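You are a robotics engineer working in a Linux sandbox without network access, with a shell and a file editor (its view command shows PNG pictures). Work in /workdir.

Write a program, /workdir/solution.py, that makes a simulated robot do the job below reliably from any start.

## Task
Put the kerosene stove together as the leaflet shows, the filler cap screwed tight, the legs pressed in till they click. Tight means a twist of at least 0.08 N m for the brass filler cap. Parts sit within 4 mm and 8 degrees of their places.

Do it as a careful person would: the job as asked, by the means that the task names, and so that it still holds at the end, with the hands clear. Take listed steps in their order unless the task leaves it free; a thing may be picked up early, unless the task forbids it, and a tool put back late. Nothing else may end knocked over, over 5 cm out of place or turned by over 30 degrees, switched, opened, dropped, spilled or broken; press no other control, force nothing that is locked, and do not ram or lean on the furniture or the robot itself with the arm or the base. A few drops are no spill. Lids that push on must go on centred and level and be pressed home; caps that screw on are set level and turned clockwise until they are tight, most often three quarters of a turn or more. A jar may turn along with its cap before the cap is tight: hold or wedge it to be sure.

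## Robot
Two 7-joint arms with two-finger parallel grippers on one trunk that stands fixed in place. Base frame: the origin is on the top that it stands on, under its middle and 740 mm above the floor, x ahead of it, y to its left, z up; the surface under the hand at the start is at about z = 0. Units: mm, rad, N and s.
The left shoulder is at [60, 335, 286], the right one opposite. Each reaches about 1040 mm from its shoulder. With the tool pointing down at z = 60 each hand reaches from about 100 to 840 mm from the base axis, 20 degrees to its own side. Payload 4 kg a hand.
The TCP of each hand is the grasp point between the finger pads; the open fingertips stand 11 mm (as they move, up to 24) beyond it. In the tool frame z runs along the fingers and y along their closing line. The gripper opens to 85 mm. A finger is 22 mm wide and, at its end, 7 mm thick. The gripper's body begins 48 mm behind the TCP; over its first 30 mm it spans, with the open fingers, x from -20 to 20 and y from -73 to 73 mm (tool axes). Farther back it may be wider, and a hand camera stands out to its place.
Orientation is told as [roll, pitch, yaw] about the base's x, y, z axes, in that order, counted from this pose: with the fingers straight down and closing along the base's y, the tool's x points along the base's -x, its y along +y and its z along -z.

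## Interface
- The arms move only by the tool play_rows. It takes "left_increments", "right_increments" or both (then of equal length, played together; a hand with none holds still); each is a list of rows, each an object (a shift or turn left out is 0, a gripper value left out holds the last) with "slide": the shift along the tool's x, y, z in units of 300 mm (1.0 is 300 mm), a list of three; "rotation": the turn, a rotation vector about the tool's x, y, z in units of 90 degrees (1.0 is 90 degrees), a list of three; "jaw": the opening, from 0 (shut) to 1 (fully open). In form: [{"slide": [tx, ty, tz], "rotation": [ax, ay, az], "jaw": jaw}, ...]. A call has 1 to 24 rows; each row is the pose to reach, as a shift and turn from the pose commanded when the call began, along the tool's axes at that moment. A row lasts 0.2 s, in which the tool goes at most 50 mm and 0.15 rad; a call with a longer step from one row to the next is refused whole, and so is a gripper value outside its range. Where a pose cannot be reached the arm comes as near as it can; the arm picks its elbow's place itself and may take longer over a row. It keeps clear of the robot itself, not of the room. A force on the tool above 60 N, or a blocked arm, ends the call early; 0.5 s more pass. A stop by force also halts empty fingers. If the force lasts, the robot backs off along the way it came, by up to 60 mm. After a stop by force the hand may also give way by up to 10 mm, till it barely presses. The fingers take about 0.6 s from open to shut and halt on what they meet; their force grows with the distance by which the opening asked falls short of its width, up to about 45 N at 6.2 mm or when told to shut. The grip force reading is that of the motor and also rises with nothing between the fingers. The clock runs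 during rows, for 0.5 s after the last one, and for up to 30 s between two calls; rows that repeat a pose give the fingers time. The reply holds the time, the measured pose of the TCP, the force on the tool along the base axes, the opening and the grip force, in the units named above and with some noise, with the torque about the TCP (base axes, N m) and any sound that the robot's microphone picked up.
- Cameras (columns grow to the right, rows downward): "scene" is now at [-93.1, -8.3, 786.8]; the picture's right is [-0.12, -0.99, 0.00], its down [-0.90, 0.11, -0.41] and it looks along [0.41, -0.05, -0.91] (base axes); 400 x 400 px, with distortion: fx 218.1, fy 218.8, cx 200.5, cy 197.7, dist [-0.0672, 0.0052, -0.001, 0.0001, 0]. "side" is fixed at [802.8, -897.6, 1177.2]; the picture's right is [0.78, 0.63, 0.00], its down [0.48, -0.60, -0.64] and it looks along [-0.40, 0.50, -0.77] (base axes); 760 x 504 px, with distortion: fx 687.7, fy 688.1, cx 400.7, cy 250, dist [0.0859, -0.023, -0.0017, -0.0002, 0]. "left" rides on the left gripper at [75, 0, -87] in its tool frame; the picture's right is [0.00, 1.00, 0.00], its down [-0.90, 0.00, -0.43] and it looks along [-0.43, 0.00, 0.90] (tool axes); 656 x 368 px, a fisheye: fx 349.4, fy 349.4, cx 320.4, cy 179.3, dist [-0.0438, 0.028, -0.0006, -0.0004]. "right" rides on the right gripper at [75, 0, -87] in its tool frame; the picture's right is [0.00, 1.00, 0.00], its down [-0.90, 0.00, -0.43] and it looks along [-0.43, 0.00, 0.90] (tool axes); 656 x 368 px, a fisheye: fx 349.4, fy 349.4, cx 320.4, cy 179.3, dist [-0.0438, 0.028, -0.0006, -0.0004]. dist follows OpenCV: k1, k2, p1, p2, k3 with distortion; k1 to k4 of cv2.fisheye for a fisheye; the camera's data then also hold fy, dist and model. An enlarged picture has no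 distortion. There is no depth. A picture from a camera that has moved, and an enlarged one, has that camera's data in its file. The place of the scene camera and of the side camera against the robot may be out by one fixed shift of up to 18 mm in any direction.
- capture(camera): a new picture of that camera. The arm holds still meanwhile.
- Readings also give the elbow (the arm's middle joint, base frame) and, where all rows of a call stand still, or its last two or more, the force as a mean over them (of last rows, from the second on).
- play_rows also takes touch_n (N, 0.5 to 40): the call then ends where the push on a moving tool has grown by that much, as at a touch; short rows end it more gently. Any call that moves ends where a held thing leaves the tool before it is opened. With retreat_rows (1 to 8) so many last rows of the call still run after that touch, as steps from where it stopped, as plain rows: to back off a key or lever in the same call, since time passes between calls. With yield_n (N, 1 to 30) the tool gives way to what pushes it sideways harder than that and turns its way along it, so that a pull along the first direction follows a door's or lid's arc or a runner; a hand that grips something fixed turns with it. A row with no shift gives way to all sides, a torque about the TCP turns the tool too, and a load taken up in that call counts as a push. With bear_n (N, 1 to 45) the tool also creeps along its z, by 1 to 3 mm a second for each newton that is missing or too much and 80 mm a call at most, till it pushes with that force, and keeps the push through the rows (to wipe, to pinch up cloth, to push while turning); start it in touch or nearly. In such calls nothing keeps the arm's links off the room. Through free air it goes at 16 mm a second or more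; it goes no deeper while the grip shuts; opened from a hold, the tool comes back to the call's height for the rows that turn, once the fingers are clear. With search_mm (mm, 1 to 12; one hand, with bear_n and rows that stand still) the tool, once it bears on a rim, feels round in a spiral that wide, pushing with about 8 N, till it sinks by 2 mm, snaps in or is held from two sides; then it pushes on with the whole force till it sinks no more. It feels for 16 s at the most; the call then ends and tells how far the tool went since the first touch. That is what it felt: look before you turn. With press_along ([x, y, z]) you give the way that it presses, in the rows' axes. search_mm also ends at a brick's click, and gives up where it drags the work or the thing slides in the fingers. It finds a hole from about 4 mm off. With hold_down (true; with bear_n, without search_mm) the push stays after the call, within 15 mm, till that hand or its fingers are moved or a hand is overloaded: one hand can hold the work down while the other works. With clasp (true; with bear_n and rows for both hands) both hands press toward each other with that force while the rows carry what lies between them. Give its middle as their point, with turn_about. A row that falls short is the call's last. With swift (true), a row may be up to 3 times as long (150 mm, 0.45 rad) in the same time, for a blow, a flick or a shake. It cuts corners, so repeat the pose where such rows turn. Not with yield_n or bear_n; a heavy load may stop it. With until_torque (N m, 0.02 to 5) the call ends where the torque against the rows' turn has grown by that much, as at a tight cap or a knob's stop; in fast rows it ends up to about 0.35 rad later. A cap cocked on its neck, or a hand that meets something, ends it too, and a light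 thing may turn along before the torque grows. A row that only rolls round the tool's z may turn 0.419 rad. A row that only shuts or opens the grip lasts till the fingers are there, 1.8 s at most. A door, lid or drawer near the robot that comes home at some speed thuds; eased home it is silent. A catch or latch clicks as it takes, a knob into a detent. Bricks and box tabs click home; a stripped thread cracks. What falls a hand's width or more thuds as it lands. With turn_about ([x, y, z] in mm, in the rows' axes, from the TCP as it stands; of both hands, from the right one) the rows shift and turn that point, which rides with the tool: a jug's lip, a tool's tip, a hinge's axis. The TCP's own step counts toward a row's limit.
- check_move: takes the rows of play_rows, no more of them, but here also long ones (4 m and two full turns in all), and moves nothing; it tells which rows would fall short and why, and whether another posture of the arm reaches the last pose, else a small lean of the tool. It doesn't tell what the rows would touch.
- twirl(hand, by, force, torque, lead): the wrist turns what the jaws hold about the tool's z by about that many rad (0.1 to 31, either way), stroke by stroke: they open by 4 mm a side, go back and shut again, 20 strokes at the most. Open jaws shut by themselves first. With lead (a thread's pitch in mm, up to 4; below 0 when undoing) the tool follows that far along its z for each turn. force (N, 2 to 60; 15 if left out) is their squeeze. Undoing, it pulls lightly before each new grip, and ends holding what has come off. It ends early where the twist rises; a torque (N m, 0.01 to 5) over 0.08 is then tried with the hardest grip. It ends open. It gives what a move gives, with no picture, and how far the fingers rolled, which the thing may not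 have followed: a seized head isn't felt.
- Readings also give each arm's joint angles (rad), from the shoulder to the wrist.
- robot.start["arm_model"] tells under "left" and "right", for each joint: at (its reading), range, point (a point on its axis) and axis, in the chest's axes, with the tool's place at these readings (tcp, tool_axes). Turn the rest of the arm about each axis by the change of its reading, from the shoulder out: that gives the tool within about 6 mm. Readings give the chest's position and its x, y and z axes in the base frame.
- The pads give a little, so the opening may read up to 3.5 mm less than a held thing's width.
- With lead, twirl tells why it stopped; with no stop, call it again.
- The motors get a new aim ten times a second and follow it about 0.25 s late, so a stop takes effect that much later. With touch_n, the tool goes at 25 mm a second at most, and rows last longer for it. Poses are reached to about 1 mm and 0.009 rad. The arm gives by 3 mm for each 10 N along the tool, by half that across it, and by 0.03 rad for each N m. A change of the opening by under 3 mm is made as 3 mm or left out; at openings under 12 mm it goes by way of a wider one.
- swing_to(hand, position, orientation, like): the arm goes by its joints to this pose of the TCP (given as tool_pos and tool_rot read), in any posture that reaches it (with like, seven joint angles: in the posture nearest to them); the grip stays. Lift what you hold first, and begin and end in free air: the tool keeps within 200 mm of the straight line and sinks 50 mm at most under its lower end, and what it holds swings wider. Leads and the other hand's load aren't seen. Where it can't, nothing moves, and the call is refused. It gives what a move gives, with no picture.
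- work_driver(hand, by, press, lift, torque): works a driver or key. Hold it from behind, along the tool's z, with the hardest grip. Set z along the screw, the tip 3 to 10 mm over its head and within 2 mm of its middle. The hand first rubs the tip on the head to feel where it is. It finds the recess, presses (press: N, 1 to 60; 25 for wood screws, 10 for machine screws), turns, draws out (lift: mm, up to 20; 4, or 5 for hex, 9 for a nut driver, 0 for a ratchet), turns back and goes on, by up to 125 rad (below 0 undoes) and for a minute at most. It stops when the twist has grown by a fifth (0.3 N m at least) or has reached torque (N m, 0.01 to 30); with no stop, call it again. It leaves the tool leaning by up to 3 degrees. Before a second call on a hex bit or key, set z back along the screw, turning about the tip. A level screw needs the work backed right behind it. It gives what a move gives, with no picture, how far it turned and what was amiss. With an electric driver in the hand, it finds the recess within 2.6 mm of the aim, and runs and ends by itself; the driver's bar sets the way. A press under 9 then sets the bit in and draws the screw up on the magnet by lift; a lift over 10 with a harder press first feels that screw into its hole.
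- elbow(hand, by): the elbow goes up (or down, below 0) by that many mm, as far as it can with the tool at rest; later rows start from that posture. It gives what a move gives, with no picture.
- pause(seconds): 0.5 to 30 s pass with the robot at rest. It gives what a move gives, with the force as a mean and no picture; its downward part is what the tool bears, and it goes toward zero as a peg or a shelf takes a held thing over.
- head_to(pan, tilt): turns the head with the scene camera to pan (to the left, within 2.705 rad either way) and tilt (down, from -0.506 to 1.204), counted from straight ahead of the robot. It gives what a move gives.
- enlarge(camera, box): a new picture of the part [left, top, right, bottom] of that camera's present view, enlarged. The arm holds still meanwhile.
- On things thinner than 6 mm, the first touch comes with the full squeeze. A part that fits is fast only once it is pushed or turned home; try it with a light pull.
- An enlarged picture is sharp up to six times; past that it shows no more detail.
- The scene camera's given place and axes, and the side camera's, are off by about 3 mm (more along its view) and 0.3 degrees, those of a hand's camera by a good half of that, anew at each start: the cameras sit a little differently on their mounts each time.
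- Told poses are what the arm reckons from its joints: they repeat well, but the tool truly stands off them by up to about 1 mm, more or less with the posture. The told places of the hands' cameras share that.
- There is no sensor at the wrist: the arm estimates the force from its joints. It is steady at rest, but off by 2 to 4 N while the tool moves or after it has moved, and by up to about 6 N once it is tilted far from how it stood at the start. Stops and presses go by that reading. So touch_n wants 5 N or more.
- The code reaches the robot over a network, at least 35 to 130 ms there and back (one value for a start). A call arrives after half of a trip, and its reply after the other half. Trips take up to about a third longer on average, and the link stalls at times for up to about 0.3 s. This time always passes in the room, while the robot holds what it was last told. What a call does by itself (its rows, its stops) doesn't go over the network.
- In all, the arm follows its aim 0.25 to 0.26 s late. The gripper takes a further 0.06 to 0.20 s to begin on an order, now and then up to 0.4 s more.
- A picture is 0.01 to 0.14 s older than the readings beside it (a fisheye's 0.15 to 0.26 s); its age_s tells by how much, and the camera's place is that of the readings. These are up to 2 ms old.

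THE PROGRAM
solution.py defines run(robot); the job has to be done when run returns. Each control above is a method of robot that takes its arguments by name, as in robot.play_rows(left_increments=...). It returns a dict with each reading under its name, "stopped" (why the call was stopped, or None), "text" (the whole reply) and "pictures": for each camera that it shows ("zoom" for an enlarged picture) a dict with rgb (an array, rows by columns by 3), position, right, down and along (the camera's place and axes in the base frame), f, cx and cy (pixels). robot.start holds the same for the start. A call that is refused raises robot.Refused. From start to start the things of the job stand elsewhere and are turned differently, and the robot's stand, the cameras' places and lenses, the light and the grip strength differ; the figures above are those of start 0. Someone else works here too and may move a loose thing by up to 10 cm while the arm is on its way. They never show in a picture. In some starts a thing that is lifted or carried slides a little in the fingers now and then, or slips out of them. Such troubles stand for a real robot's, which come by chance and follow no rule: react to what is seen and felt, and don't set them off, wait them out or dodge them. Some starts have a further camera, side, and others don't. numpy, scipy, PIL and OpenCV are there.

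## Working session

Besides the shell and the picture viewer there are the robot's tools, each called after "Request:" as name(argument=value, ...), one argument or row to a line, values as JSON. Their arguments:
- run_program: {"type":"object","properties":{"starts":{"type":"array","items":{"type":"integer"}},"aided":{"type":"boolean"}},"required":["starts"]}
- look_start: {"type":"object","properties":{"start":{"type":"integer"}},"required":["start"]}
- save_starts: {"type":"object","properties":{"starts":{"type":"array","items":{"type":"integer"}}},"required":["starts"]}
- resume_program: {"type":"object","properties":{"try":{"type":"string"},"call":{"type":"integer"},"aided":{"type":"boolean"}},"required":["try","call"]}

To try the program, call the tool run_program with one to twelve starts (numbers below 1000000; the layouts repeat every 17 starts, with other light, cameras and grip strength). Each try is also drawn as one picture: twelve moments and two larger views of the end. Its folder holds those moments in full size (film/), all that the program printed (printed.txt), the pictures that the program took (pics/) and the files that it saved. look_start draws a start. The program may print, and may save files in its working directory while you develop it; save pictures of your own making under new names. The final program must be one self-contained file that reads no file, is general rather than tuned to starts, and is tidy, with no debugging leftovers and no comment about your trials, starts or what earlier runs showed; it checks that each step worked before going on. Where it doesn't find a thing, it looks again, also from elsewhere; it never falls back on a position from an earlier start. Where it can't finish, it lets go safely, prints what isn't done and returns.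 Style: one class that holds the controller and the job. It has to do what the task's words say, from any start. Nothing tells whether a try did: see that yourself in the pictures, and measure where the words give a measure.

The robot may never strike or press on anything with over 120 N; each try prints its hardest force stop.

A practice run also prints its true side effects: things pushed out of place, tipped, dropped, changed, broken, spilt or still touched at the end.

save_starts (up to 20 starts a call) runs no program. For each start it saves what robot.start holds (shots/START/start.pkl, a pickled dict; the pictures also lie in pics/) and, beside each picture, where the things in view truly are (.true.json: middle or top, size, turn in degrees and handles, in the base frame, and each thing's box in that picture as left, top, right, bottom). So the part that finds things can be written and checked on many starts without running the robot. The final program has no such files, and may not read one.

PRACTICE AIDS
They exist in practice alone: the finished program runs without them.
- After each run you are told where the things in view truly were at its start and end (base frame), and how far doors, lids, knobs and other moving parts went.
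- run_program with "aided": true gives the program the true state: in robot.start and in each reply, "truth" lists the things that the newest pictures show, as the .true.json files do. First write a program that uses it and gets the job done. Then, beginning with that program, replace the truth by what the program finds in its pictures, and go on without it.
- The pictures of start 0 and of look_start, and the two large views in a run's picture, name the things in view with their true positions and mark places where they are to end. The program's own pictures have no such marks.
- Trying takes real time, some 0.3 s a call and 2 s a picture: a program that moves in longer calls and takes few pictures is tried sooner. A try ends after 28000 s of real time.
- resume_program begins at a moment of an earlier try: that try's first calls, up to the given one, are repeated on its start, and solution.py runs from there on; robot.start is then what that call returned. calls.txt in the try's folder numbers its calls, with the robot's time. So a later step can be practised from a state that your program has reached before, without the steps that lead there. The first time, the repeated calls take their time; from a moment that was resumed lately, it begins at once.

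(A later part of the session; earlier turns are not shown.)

```bash
cd /workdir/dev; cat build.sh; wc -l src/*.py; cat src/a_geometry.py
```

```text
#!/bin/bash
cd /workdir/dev; cat src/*.py > stove.py; cat stove.py "$@" > ../solution.py; python3 -m py_compile ../solution.py
  303 src/a_geometry.py
  158 src/b_vision.py
  155 src/b_vision2.py
   76 src/c_arm.py
   36 src/d_grips.py
  332 src/e_class.py
 1060 total
"""Put the kerosene stove together as its leaflet shows.

The parts are found by fitting models of their shapes to the pictures of the hand cameras.
Grasps and paths are planned against the same models.  Units are mm, rad and N.
"""
from functools import lru_cache
from types import SimpleNamespace as Record

import cv2
import numpy as np
from scipy.ndimage import map_coordinates
from scipy.spatial.transform import Rotation

X, Y, Z = np.eye(3)
DOWN = np.diag([-1.0, 1.0, -1.0])
HANDS = ("left", "right")
DEG = np.pi / 180
SURE = 0.16  # the merit from which a thing counts as found


# ---------------------------------------------------------------- poses

def turn(axis, angle):
    """The rotation about an axis by an angle, or one for each of many angles."""
    angle = np.asarray(angle, float)
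    matrices = Rotation.from_rotvec(angle.reshape(-1, 1) * axis).as_matrix()
    return matrices.reshape(angle.shape + (3, 3))


def frame(position=(0, 0, 0), rotation=np.eye(3)):
    """A pose as a 4 x 4 matrix, or a stack of them."""
    position, rotation = np.asarray(position, float), np.asarray(rotation, float)
    pose = np.zeros(np.broadcast_shapes(position.shape[:-1], rotation.shape[:-2]) + (4, 4))
    pose[..., :3, :3], pose[..., :3, 3], pose[..., 3, 3] = rotation, position, 1
    return pose


def inverse(pose):
    return np.linalg.inv(pose)


def carried(pose, points):
    """Points of a pose's frame, told in the frame around it."""
    points = np.asarray(points, float)
    if points.ndim == 1:
        return pose[..., :3, :3] @ points + pose[..., :3, 3]
    return points @ np.swapaxes(pose[..., :3, :3], -1, -2) + pose[..., None, :3, 3]


def shifted(pose, shift):
    return frame(shift) @ pose


def twisted(pose, twist, pivot):
    """A pose shifted by twist[:3] and turned about the pivot by the vector twist[3:]."""
    rotation = Rotation.from_rotvec(twist[..., 3:]).as_matrix()
    return frame(pivot + twist[..., :3] - rotation @ pivot, rotation) @ pose


def angle_between(a, b):
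    return np.arccos(np.clip(np.dot(a, b) / np.linalg.norm(a) / np.linalg.norm(b), -1, 1))


def polar(radius, angle, z=0.0):
    return np.array([radius * np.cos(angle), radius * np.sin(angle), z])


# ---------------------------------------------------------------- shapes

def solid(polygon, half=None, at=(0, 0, 0), yaw=0.0, cut=False, sharp=True):
    """A polygon in (x, z), turned about z or, with half, drawn out that far each way along y.

    A cut is taken out of the solids before it.  Only sharp solids have edges worth fitting.
    """
    polygon = np.array(polygon, float)
    outlines = [polygon] if half else [polygon, polygon * (-1, 1)]
    low, high = np.vstack(outlines).min(0), np.vstack(outlines).max(0)
    cell = max(0.2, (high - low).max() / 400)
    origin = low - 12
    columns, rows = np.ceil((high + 12 - origin) / cell).astype(int)
    mask = np.zeros((rows, columns), np.uint8)
    for outline in outlines:
        cv2.fillPoly(mask, [np.round((outline - origin) / cell * 16).astype(np.int32)], 1, shift=4)
    field = cell * (cv2.distanceTransform(1 - mask, cv2.DIST_L2, 5)
                    - np.maximum(cv2.distanceTransform(mask, cv2.DIST_L2, 5) - 1, 0))
    depth = half or high[0]
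    pose = frame(at, turn(Z, yaw))
    corners = [(x, y, z) for x in (low[0], high[0]) for y in (-depth, depth) for z in (low[1], high[1])]
    return Record(polygon=polygon, half=half, pose=pose, back=inverse(pose), cut=cut, sharp=sharp,
                  field=field, origin=origin, cell=cell, corners=carried(pose, corners))


def box(x, y, z, **more):
    return solid([(x[0], z[0]), (x[1], z[0]), (x[1], z[1]), (x[0], z[1])], half=y, **more)


def tube(inner, outer, bottom, top, **more):
    return solid([(inner, bottom), (outer, bottom), (outer, top), (inner, top)], **more)


def solid_distance(part, points):
    x, y, z = np.moveaxis(carried(part.back, points), -1, 0)
    u = ((x if part.half else np.hypot(x, y)) - part.origin[0]) / part.cell
    v = (z - part.origin[1]) / part.cell
    column = np.clip(u + 0.5, 0, part.field.shape[1] - 1).astype(int)
    row = np.clip(v + 0.5, 0, part.field.shape[0] - 1).astype(int)
    beyond = np.maximum(np.hypot(u - column, v - row) - 1, 0) * part.cell
    flat = part.field[row, column] + beyond
    if not part.half:
        return flat
    side = np.abs(y) - part.half
    return np.where((flat > 0) & (side > 0), np.hypot(flat, side), np.maximum(flat, side))


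def distance(model, points):
    """How far points of a model's frame lie outside it; below zero inside."""
    result = np.full(len(points), np.inf)
    for part in model.solids:
        found = solid_distance(part, points)
        result = np.maximum(result, -found) if part.cut else np.minimum(result, found)
    return result


def skin(model, spacing):
    """For each solid of a model, points about that far apart on its surface."""
    patches = []
    for part in model.solids:
        if part.cut:
            continue
        lines = []
        for a, b in zip(part.polygon, np.roll(part.polygon, -1, 0)):
            for x, z in np.linspace(a, b, int(np.linalg.norm(b - a) / spacing) + 1, endpoint=False):
                if part.half:
                    across = np.linspace(-part.half, part.half, int(2 * part.half / spacing) + 2)
                    line = [(x, y, z) for y in across]
                else:
                    around = np.linspace(0, 2 * np.pi, int(2 * np.pi * x / spacing) + 4, endpoint=False)
                    line = [polar(x, angle, z) for angle in around]
                lines += line
        patches.append(carried(part.pose, lines))
    return patches


def shape(solids, colours=(), fold=0):
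    """A model made of solids.  fold tells how often it repeats in a turn about z; 0 is round."""
    corners = np.vstack([part.corners for part in solids if not part.cut])
    low, high = corners.min(0), corners.max(0)
    model = Record(solids=solids, colours=colours, fold=fold, low=low, high=high,
                   centre=(low + high) / 2, size=(high - low).max())
    model.patches = skin(model, max(4.0, model.size / 20))
    model.skin = np.vstack(model.patches)
    if colours:
        rim = 4 + model.size / 20
        points = np.random.default_rng(0).uniform(low - 2 * rim, high + 2 * rim, (20000, 3))
        away = distance(model, points)
        model.core = points[away < 0][:60]
        model.halo = points[(away > rim) & (away < 2 * rim) & (points[:, 2] > 0)][:60]
    return model


def outline(model, eye, spacing):
    """Points on the edges and contours of a model as seen from the eye, and their directions."""
    points, directions = [], []
    for part in model.solids:
        if not part.sharp:
            continue
        lines, arcs = [], []
        ex, ey, ez = carried(part.back, eye)
        for (x0, z0), (x1, z1) in zip(part.polygon, np.roll(part.polygon, -1, 0)):
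            if part.half:
                h = part.half
                lines += [((x0, -h, z0), (x0, h, z0)), ((x0, h, z0), (x1, h, z1)), ((x0, -h, z0), (x1, -h, z1))]
                continue
            if x0 > 0:
                count = int(np.clip(2 * np.pi * x0 / spacing, 16, 72))
                angle = np.linspace(0, 2 * np.pi, count, endpoint=False)
                c, s = np.cos(angle), np.sin(angle)
                arcs.append((np.stack([x0 * c, x0 * s, z0 + 0 * c], 1), np.stack([-s, c, 0 * c], 1)))
            if abs(z1 - z0) > 3 and x0 > 0:
                cosine = (x0 + (x1 - x0) * (ez - z0) / (z1 - z0)) / (np.hypot(ex, ey) + 1e-6)
                for sign in (1, -1) if abs(cosine) < 1 else ():
                    angle = np.arctan2(ey, ex) + sign * np.arccos(cosine)
                    lines.append((polar(x0, angle, z0), polar(x1, angle, z1)))
        for a, b in np.array(lines).reshape(-1, 2, 3):
            length = np.linalg.norm(b - a)
            count = int(min(length / spacing + 0.5, 40))
            along = (np.arange(count)[:, None] + 1) / (count + 1)
            arcs.append((a + along * (b - a), np.tile((b - a) / length, (count, 1))))
        points += [carried(part.pose, p) for p, _ in arcs]
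        directions += [d @ part.pose[:3, :3].T for _, d in arcs]
    return np.vstack(points), np.vstack(directions)


def hidden(points, eye, things):
    """Which points one of the things hides from the eye."""
    result = np.zeros(len(points), bool)
    for thing in things:
        model, back = thing.model, inverse(thing.pose)
        start = carried(back, points)
        ray = carried(back, eye) - start
        length = np.linalg.norm(ray, axis=1)
        ray = ray / length[:, None] + 1e-9
        bounds = np.stack([(model.low - start) / ray, (model.high - start) / ray])
        gone, end = np.maximum(bounds.min(0).max(1), 0.5), np.minimum(bounds.max(0).min(1), length - 25)
        active = np.flatnonzero((gone < end) & ~result)
        while len(active):
            away = distance(model, start[active] + gone[active, None] * ray[active])
            result[active[away < -0.35]] = True
            gone[active] += np.maximum(0.8 * away, 1.0)
            active = active[(away >= -0.35) & (gone[active] < end[active])]
    return result


def gap(points, things, radius=0.0, reach=60.0):
    """The least distance from balls at the points to the things, counted up to reach."""
    radius = np.broadcast_to(radius, points.shape[:-1]).ravel()
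    points, least = points.reshape(-1, 3), reach
    for thing in things:
        local = carried(inverse(thing.pose), points)
        near = np.maximum(thing.model.low - local, local - thing.model.high).max(1) - radius < least
        if near.any():
            least = min(least, (distance(thing.model, local[near]) - radius[near]).min())
    return least


# ---------------------------------------------------------------- the stove and the robot

WICK_SEATS = [polar(34, (30 + 60 * k) * DEG, 50) for k in range(6)]
LEG_SEATS = [polar(75, 120 * k * DEG, 52.5) for k in range(3)]
NECK = polar(86, np.pi, 60.5)
TRAY_FLOOR = 78.0
POCKETS = [frame(polar(70.7, (60 + 120 * k) * DEG, 6), turn(Z, (60 + 120 * k) * DEG)) for k in range(3)]

MODELS = {
    "tank": shape(
        [solid([(0, 0), (105, 0), (105, 46), (101, 50), (0, 50)], sharp=False),
         solid([(0, 74), (53.1, 74), (53.1, 86), (47.8, 86), (47.8, 78), (20.2, 78), (20.2, 84), (18.1, 86), (0, 86)]),
         solid([(0, 50), (9.2, 50), (9.2, 59.5), (8.2, 60.5), (6.2, 60.5), (0, 60.5)], at=NECK * (1, 1, 0))]
        + [tube(4.15, 6.8, 50, 88, at=seat * (1, 1, 0)) for seat in WICK_SEATS]
        + [tube(4.15, 9, 50, 62.5, at=seat * (1, 1, 0)) for seat in LEG_SEATS],
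        ("green", "pale", "dark"), fold=1),
    "leaflet": shape(
        [solid([(-97, 0), (97, 0), (38, 265)], half=210)], ("pale", "green", "dark"), fold=1),
    "ring": shape(
        [solid([(52, 0), (92, 0), (92, 14), (89, 14), (89, 6), (52, 6)])]
        + [box((-14.7, 14.7), 8, (0, 9), at=p[:3, 3], yaw=np.arctan2(p[1, 3], p[0, 3])) for p in POCKETS]
        + [box((-11.85, 11.85), 5.15, (0, 9), at=p[:3, 3], yaw=np.arctan2(p[1, 3], p[0, 3]), cut=True) for p in POCKETS]
        + [tube(0, 4.85, 0, 6, at=seat * (1, 1, 0), cut=True) for seat in LEG_SEATS],
        ("green", "pale"), fold=3),
    "wick block": shape([box((-57, 57), 37, (0, 26))], ("yellow",), fold=2),
    "leg block": shape([box((-62, 62), 17, (0, 16))], ("yellow",), fold=2),
    "wide tube": shape([tube(43, 47.1, 0, 88)], ("steel",)),
    "narrow tube": shape([tube(21, 24.1, 0, 80)], ("steel",)),
    "spreader": shape(
        [solid([(0, 0), (19, 0), (20.3, 1.5), (20.3, 6), (25, 6), (25, 9), (8, 9), (8, 23.5), (6.5, 25), (0, 25)])],
        ("yellow",)),
    "cap": shape([solid([(0, 15), (10.5, 15), (10.5, 0), (13.4, 0), (13.4, 18), (0, 18)])], ("yellow",)),
    "rest": shape(
        [solid([(-9.8, 0), (9.8, 0), (11, 1.2), (11, 26.4), (7.4, 30), (-11, 30), (-32, 30), (-32, 25.2),
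                (-11, 16.4), (-11, 1.2)], half=4.45)], ("dark",), fold=1),
    "leg": shape(
        [solid([(0, 0), (2.8, 0), (3.8, 1.5), (3.8, 10), (9, 10), (9, 17), (6.5, 17), (6.5, 124), (3.8, 124),
                (3.8, 131), (2, 136), (0, 136)])], ("dark",)),
    "wick": shape([solid([(0, 0), (3, 0), (3.9, 1.5), (3.9, 56.5), (3, 58), (0, 58)])], ("pale",)),
}

# The wicks and the legs come standing in wooden blocks; each such stand is looked for as a whole.
STANDS = {"wick": ("wick block", [(x, y, 4) for x in (-40, 0, 40) for y in (-20, 20)]),
          "leg": ("leg block", [(x, 0, 6) for x in (-45, 0, 45)])}
for pin, (block, holes) in STANDS.items():
    MODELS[pin + " stand"] = shape(
        MODELS[block].solids + [solid(MODELS[pin].solids[0].polygon, at=hole) for hole in holes],
        MODELS[block].colours + MODELS[pin].colours, fold=2)

MAST = Record(kind="mast", pose=frame(), model=shape(
    [tube(0, 52, 0, 85), box((-115, 75), 30, (85, 125)),
     solid([(-22, 105), (22, 105), (-128, 800), (-172, 800)], half=22)]))

LINKS = [shape([tube(0, radius, -30, length + 40)])
         for radius, length in ((50, 286), (54, 421), (50, 314), (45, 150))]


def finger_reach(opening):
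    """How far the fingertips stand beyond the TCP at an opening."""
    return np.sqrt(57.0 ** 2 - ((opening - 11) / 2) ** 2) - 32.2


@lru_cache
def hand_model(opening):
    """The gripper with its camera, in the tool frame."""
    tip, inner = finger_reach(opening), opening / 2
    solids = [box((-42, 42), 21, (-100, -48), yaw=np.pi / 2), tube(0, 39, -200, -100),
              box((-56, -31), 18, (-120, -82)), box((37, 100), 15, (-125, -80)), box((30, 81), 46, (-168, -135))]
    for yaw in (np.pi / 2, -np.pi / 2):
        link = [(inner, tip - 38), (inner + 15, tip - 38), (inner + 32, tip - 46),
                (68 + inner / 7, tip - 95), (38, -100), (inner / 3 + 5, -60)]
        solids += [box((inner, inner + 7), 11, (tip - 38, tip), yaw=yaw),
                   box((inner + 7, inner + 14), 8, (tip - 38, tip - 7), yaw=yaw),
                   solid(link, half=17, yaw=yaw)]
    model = shape(solids)
    fingers = np.vstack(skin(model, 3.0))
    model.skin = np.vstack([fingers[fingers[:, 2] > tip - 40], model.skin[model.skin[:, 2] <= tip - 40]])
    return model
```

```bash
cd /workdir/dev; cat src/b_vision.py src/b_vision2.py
```

```text
# ---------------------------------------------------------------- pictures

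def project(view, points):
    """The pixels at which a view shows points of the base frame."""
    x, y, z = np.moveaxis((points - view.pose[:3, 3]) @ view.pose[:3, :3], -1, 0)
    if view.fisheye is None:
        scale = 1 / np.maximum(z, 1.0)
    else:
        radius = np.hypot(x, y) + 1e-9
        angle = np.arctan2(radius, z)
        scale = angle * np.polyval([*view.fisheye[::-1], 1], np.minimum(angle, 1.3) ** 2) / radius
    return np.stack([view.f * scale * x + view.centre[0], view.f * scale * y + view.centre[1]], -1)


def within(view, pixels, margin=3):
    return ((pixels >= margin) & (pixels < np.array(view.rgb.shape[1::-1]) - 1 - margin)).all(-1)


def lookup(image, pixels, layer=Ellipsis):
    column = np.clip(pixels[..., 0] + 0.5, 0, image.shape[-1] - 1).astype(int)
    row = np.clip(pixels[..., 1] + 0.5, 0, image.shape[-2] - 1).astype(int)
    return image[layer, row, column]


def pixel_size(view, point):
    return np.linalg.norm(point - view.pose[:3, 3]) / view.f


def tones(view):
    """The picture with its shadows lifted, so that edges count alike in light and shade."""
    if "tones" not in view.cache:
        lifted = np.sqrt(view.rgb.astype(np.float32) + 6)
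        view.cache["tones"] = lifted * (11 / np.median(lifted))
    return view.cache["tones"]


def edge_layers(view, shrink):
    """For eight directions, how clearly an edge runs across them at each pixel of the shrunk picture."""
    if shrink not in view.cache:
        image = cv2.GaussianBlur(tones(view), (0, 0), 0.7 * shrink)[::shrink, ::shrink]
        dx, dy = (cv2.Sobel(image, cv2.CV_32F, *order) / 8 for order in ((1, 0), (0, 1)))
        angles = np.arange(8, dtype=np.float32) * np.pi / 8
        slopes = np.stack([np.linalg.norm(dx * np.cos(a) + dy * np.sin(a), axis=2) for a in angles])
        clear = np.maximum(slopes - np.roll(slopes, 4, 0) - np.median(slopes), 0)
        view.cache[shrink] = clear / (clear + 0.35)
    return view.cache[shrink]


def visible_outline(view, thing, others, pixels_apart):
    """The points and directions, in the thing's frame, of those of its edges that a view shows."""
    eye = view.pose[:3, 3]
    spacing = pixels_apart * pixel_size(view, carried(thing.pose, thing.model.centre))
    points, directions = outline(thing.model, carried(inverse(thing.pose), eye), spacing)
    placed = carried(thing.pose, points)
    shown = within(view, project(view, placed))
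    shown[shown] = ~hidden(placed[shown], eye, [thing, *view.robot, *others])
    return points[shown], directions[shown]


def edge_normals(view, points, directions):
    pixels = project(view, points)
    along = project(view, points + 0.1 * directions) - pixels
    along /= np.linalg.norm(along, axis=-1, keepdims=True) + 1e-12
    return pixels, along[..., ::-1] * (1, -1)


def match_edges(view, thing, others, window):
    """Pair the thing's edges with the picture's.

    Gives the model's points, each one's miss in pixels, how that changes as the point moves,
    and how far the pairing can be trusted.
    """
    points, directions = visible_outline(view, thing, others, 5)
    points, directions = carried(thing.pose, points), directions @ thing.pose[:3, :3].T
    pixels, normals = edge_normals(view, points, directions)
    if "slopes" not in view.cache:
        image = cv2.GaussianBlur(tones(view), (0, 0), 0.9)
        slopes = np.stack([cv2.Sobel(image, cv2.CV_32F, *order) / 8 for order in ((1, 0), (0, 1))])
        view.cache["slopes"] = np.moveaxis(slopes, -1, 1), np.median(np.linalg.norm(slopes, axis=-1))
    slopes, grain = view.cache["slopes"]
    steps = np.arange(-window - 0.5, window + 0.6, 0.25)
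    probes = (pixels[:, None] + steps[:, None] * normals[:, None]).T[::-1]
    dx, dy = (np.stack([map_coordinates(c, probes, order=1, mode="nearest") for c in slope]) for slope in slopes)
    across = np.linalg.norm(dx * normals[:, 0] + dy * normals[:, 1], axis=0)
    along = np.linalg.norm(dy * normals[:, 0] - dx * normals[:, 1], axis=0)
    clear = np.maximum(across - 1.5 * along - grain, 0)
    clear = clear / (clear + 0.15)
    clear[1:-1] *= (across[1:-1] >= across[:-2]) & (across[1:-1] >= across[2:])
    clear[[0, -1]] = 0
    best = (clear * np.exp(-0.5 * (steps[:, None] / window) ** 2)).argmax(0)
    change = np.stack([((project(view, points + 0.1 * axis) - pixels) * normals).sum(1) for axis in (X, Y, Z)], 1)
    return points, steps[best], change / 0.1, clear[best, np.arange(len(best))]


def solve_robustly(slopes, misses, trust, offset, softness):
    """The step, in units of each parameter's spread, that best takes up the misses."""
    step = np.zeros(slopes.shape[1])
    for _ in range(6):
        weight = 0.3 * trust / (1 + ((misses - slopes @ step) / softness) ** 2)
        normal = slopes.T @ (weight[:, None] * slopes) + np.eye(len(step))
        step = np.linalg.solve(normal, slopes.T @ (weight * misses) - offset)
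    return step


def align(views, thing, others, freedom):
    """Move the thing, within the freedom's twists, to where its edges roughly meet those of the views."""
    random = np.random.default_rng(0)
    pivot, start = carried(thing.pose, thing.model.centre), thing.pose
    reach = np.max(np.linalg.norm(freedom[:, :3], axis=1) + np.linalg.norm(freedom[:, 3:], axis=1) * thing.model.size / 2)
    edges = [visible_outline(view, thing, others, 8) for view in views]
    best, spread = np.zeros((1, len(freedom))), 1.0
    while True:
        tries = best[random.integers(len(best), size=150 * len(freedom))]
        tries = np.vstack([best, tries + spread * random.uniform(-1, 1, tries.shape)])
        poses = twisted(start, tries @ freedom, pivot)
        score, finest = -0.01 * (tries ** 2).sum(1), True
        for view, (points, directions) in zip(views, edges):
            if len(points) < 8:
                continue
            sizes = np.array([spread * reach / 6, thing.model.size / 30]) / pixel_size(view, pivot)
            shrink = int(2 ** np.floor(np.log2(np.clip(sizes.min(), 1, 8))))
            finest &= sizes[0] < 0.4
            keep = random.permutation(len(points))[:250]
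            pixels, normals = edge_normals(view, carried(poses, points[keep]),
                                           directions[keep] @ np.swapaxes(poses[:, :3, :3], 1, 2))
            layer = np.round(np.arctan2(normals[..., 1], normals[..., 0]) * 8 / np.pi).astype(int) % 8
            found = lookup(edge_layers(view, shrink), pixels / shrink, layer) * within(view, pixels)
            score += found.mean(1) / len(views)
        order = np.argsort(-score)
        best, spread = tries[order[:8]], spread / 2
        if finest:
            thing.pose = poses[order[0]]
            return


def refine(views, thing, others, freedom):
    """Settle the thing on the edges near its own.  Gives the share of its edges that the views bear out."""
    pivot, offset = carried(thing.pose, thing.model.centre), np.zeros(len(freedom))
    for window in (3.0, 2.0, 1.5):
        points, misses, change, trust = map(np.concatenate, zip(*(match_edges(v, thing, others, window) for v in views)))
        if len(points) < 12:
            return 0.0
        slopes = np.hstack([change, np.cross(points - pivot, change)]) @ freedom.T
        step = solve_robustly(slopes, misses, trust, offset, window / 3)
        thing.pose, offset = twisted(thing.pose, step @ freedom, pivot), offset + step
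    return float(np.mean(trust * np.exp(-0.5 * (misses - slopes @ step) ** 2)))


def fit(views, thing, others, freedom):
    align(views, thing, others, freedom)
    return refine(views, thing, others, freedom)


def freedom_of(shifts=(), turns=()):
    """Twists for a fit: each shift and each turn is a vector as long as it may be large."""
    return np.array([[*v, 0, 0, 0] for v in shifts] + [[0, 0, 0, *v] for v in turns], float)


# ---------------------------------------------------------------- finding things

def ramp(value, zero, one):
    return np.clip((value - zero) / (one - zero), 0, 1)


def table_pixels(rgb):
    """Where a picture shows the pink table top."""
    red, green, blue = np.moveaxis(np.log(cv2.GaussianBlur(rgb, (0, 0), 1.0).astype(np.float32) + 4), -1, 0)
    return (red - green > 0.2) & (red - green < 0.7) & (green - blue < 0.7 * (red - green)) & (green > blue - 0.15) & (red > 4.2)


def colour_share(view, colours):
    """How much each pixel has one of the named colours, judged against the table's."""
    if "colours" not in view.cache:
        logs = np.log(cv2.GaussianBlur(view.rgb, (0, 0), 0.6).astype(np.float32) + 4)
        table = table_pixels(view.rgb)
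        reference = np.median(logs[table], axis=0) if table.mean() > 0.02 else np.log([180, 128, 118])
        red, green, blue = np.moveaxis(logs - reference, -1, 0)
        yellow, greenish = ramp(green - blue, 0.15, 0.3) * ramp(red - green, -0.6, -0.45), ramp(red - green, -0.45, -0.65)
        plain = ramp(red - green, -0.08, -0.18) * (1 - greenish) * ramp(green - blue, 0.4, 0.25)
        view.cache["colours"] = {
            "yellow": yellow, "green": greenish, "pale": plain * ramp(green, -0.7, -0.4),
            "dark": ramp(red, -0.4, -0.75) * (1 - greenish * ramp(green, -1.0, -0.6)) * ramp(green - blue, 0.5, 0.35),
            "steel": np.maximum(plain, ramp(red, -0.15, -0.35)) * (1 - yellow) * (1 - greenish)}
    return np.max([view.cache["colours"][name] for name in colours], axis=0)


def uncovered(view, things):
    """A mask of the pixels that show neither the robot nor one of the things."""
    mask = np.ones(view.rgb.shape[:2], np.uint8)
    for thing in [*view.robot, *things]:
        for patch in thing.model.patches:
            points = carried(thing.pose, patch)
            points = points[(points - view.pose[:3, 3]) @ view.pose[:3, 2] > 30]
            if len(points) > 2:
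                cv2.fillConvexPoly(mask, cv2.convexHull(np.clip(project(view, points), -4000, 4000).astype(np.int32)), 0)
    return cv2.erode(mask, np.ones((3, 3), np.uint8)).astype(np.float32)


def likely_poses(model, stance, views, masks, area, count):
    """The places and turns in an area where the colours best match a model in a stance."""
    step = max(4.0, model.size / 14)
    low, high = area.min(0), area.max(0)
    spots = np.stack(np.meshgrid(np.arange(low[0], high[0], step), np.arange(low[1], high[1], step), 0.0), -1).reshape(-1, 3)
    spots = spots[outside(area, spots) < 0]
    shares = [colour_share(view, model.colours) * mask for view, mask in zip(views, masks)]
    middles, promising = spots + Z * carried(stance, model.centre)[2], np.zeros(len(spots), bool)
    reach = step + max(distance(model, model.centre[None])[0], 0)
    for view, share in zip(views, shares):
        pixels = project(view, middles)
        away = cv2.distanceTransform((share < 0.6).astype(np.uint8), cv2.DIST_L2, 3)
        promising |= within(view, pixels) & (lookup(away, pixels) * np.linalg.norm(middles - view.pose[:3, 3], axis=1) / view.f < reach)
    fold = model.fold if abs(stance[2, 2]) > 0.99 else 1
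    yaws = np.arange(0, 2 * np.pi / fold, 15 * DEG) if fold else np.zeros(1)
    centred = shifted(stance, -carried(stance, model.centre) * (1, 1, 0))
    poses = (frame(spots[promising, None], turn(Z, yaws)) @ centred).reshape(-1, 4, 4)
    poses = poses[(outside(area, carried(poses, model.core[:10])) < 10).all(1)]
    for samples, keep in ((10, 2000), (60, None)):
        score = np.zeros(len(poses))
        for points, weight in ((model.core, 1.0), (model.halo, -0.7)):
            placed, hits, seen = carried(poses, points[:samples]), 0.0, 0.2 * samples
            for view, share, mask in zip(views, shares, masks):
                pixels = project(view, placed)
                shown = within(view, pixels)
                hits, seen = hits + (lookup(share, pixels) * shown).sum(1), seen + (lookup(mask, pixels) * shown).sum(1)
            score += weight * hits / seen
        order = np.argsort(-score)[:keep]
        poses, score = poses[order], score[order]
    found = []
    while len(found) < count and len(score) and score[0] > 0.2:
        found.append((score[0], poses[0]))
        centres = carried(poses, model.centre)
        alike = (poses[:, :3, :3] * poses[0, :3, :3]).sum((1, 2)) > 1 + 2 * np.cos(25 * DEG)
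        apart = (np.linalg.norm(centres - centres[0], axis=1) > model.size / 2) | ~alike
        poses, score = poses[apart], score[apart]
    return found


def outside(area, points):
    """How far points lie outside a convex area whose corners run anticlockwise; below zero inside."""
    sides = np.roll(area, -1, 0) - area
    normals = sides[:, ::-1] * (1, -1) / np.linalg.norm(sides, axis=1, keepdims=True)
    return (points[..., :2] @ normals.T - (area * normals).sum(1)).max(-1)


def on_table(thing, shift, yaw):
    """The freedom of a thing that rests on a level surface."""
    round_from_above = thing.model.fold == 0 and abs(thing.pose[2, 2]) > 0.99
    return freedom_of([shift * X, shift * Y], [] if round_from_above else [yaw * Z])


def table_outline(picture):
    """The corners of the table top, from a picture of the scene camera."""
    mask = cv2.morphologyEx(table_pixels(picture["rgb"]).astype(np.uint8), cv2.MORPH_OPEN, np.ones((5, 5), np.uint8))
    _, labels, stats, _ = cv2.connectedComponentsWithStats(mask)
    sizes = stats[:, cv2.CC_STAT_AREA] * (np.arange(len(stats)) > 0)
    pixels = np.argwhere((sizes > 0.1 * sizes.max())[labels])[:, None, ::-1].astype(float)
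    lens = np.array([[picture["f"], 0, picture["cx"]], [0, picture.get("fy", picture["f"]), picture["cy"]], [0, 0, 1]])
    slopes = cv2.undistortPoints(pixels, lens, picture.get("dist"))[:, 0]
    rays = slopes @ np.stack([picture["right"], picture["down"]]) + picture["along"]
    rays = rays[rays[:, 2] < -0.3]
    points = picture["position"] - rays * picture["position"][2] / rays[:, 2:]
    corners = cv2.boxPoints(cv2.minAreaRect(points[:, :2].astype(np.float32)))
    return cv2.convexHull(corners, clockwise=False)[:, 0].astype(float)


def camera_pose(picture):
    axes = np.stack([picture["right"], picture["down"], picture["along"]], 1)
    return frame(picture["position"], Rotation.from_matrix(axes).as_matrix())


def search(kind, views, known, area, stances=(np.eye(4),), count=6):
    """Things of a kind that the views may show in an area, the likeliest first, each with its merit."""
    model, found = MODELS[kind], []
    masks = [uncovered(view, known) for view in views]
    for stance in stances:
        for match, pose in likely_poses(model, stance, views, masks, area, count):
            thing = Record(kind=kind, model=model, pose=pose, fitted=False)
            showing = [view for view, mask in zip(views, masks) if share_shown(view, mask, thing) > 0.25]
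            if showing:
                thing.merit = match * fit(showing, thing, known, on_table(thing, max(4, model.size / 10), 12 * DEG))
                if gap(carried(thing.pose, model.core), [MAST, *known]) > -2:
                    found.append(thing)
    return sorted(found, key=lambda thing: -thing.merit)


def share_shown(view, mask, thing):
    pixels = project(view, carried(thing.pose, thing.model.core))
    return np.mean(within(view, pixels) * lookup(mask, pixels))


def hand_eye(sights, others, pose):
    """The pose of a thing and the camera's shift on its mount that agree best with several views.

    Each sight is a view and the thing as fitted to that view alone.
    """
    own = freedom_of([10 * X, 10 * Y, 0.6 * Z], [0.002 * X, 0.002 * Y, 0.1 * Z])
    mount = freedom_of([2 * X, 2 * Y, 3 * Z], [0.003 * X, 0.003 * Y, 0.003 * Z])
    equations = []
    for view, seen in sights:
        points, misses, change, trust = match_edges(view, seen, others, 2.0)
        points_now = carried(pose @ inverse(seen.pose), points)
        misses = misses + ((points - points_now) * change).sum(1)
        eye, axes = view.pose[:3, 3], view.pose[:3, :3]
        slopes = np.hstack([np.hstack([change, np.cross(points - pose[:3, 3], change)]) @ own.T,
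                            -np.hstack([change @ axes, np.cross(points - eye, change) @ axes]) @ mount.T])
        equations.append((slopes, misses, trust))
    slopes, misses, trust = map(np.concatenate, zip(*equations))
    step = np.zeros(12)
    for softness in (30.0, 3.0, 0.7):
        step += solve_robustly(slopes, misses - slopes @ step, trust, step, softness)
    return twisted(pose, step[:6] @ own, pose[:3, 3]), twisted(np.eye(4), step[6:] @ mount, np.zeros(3))
```

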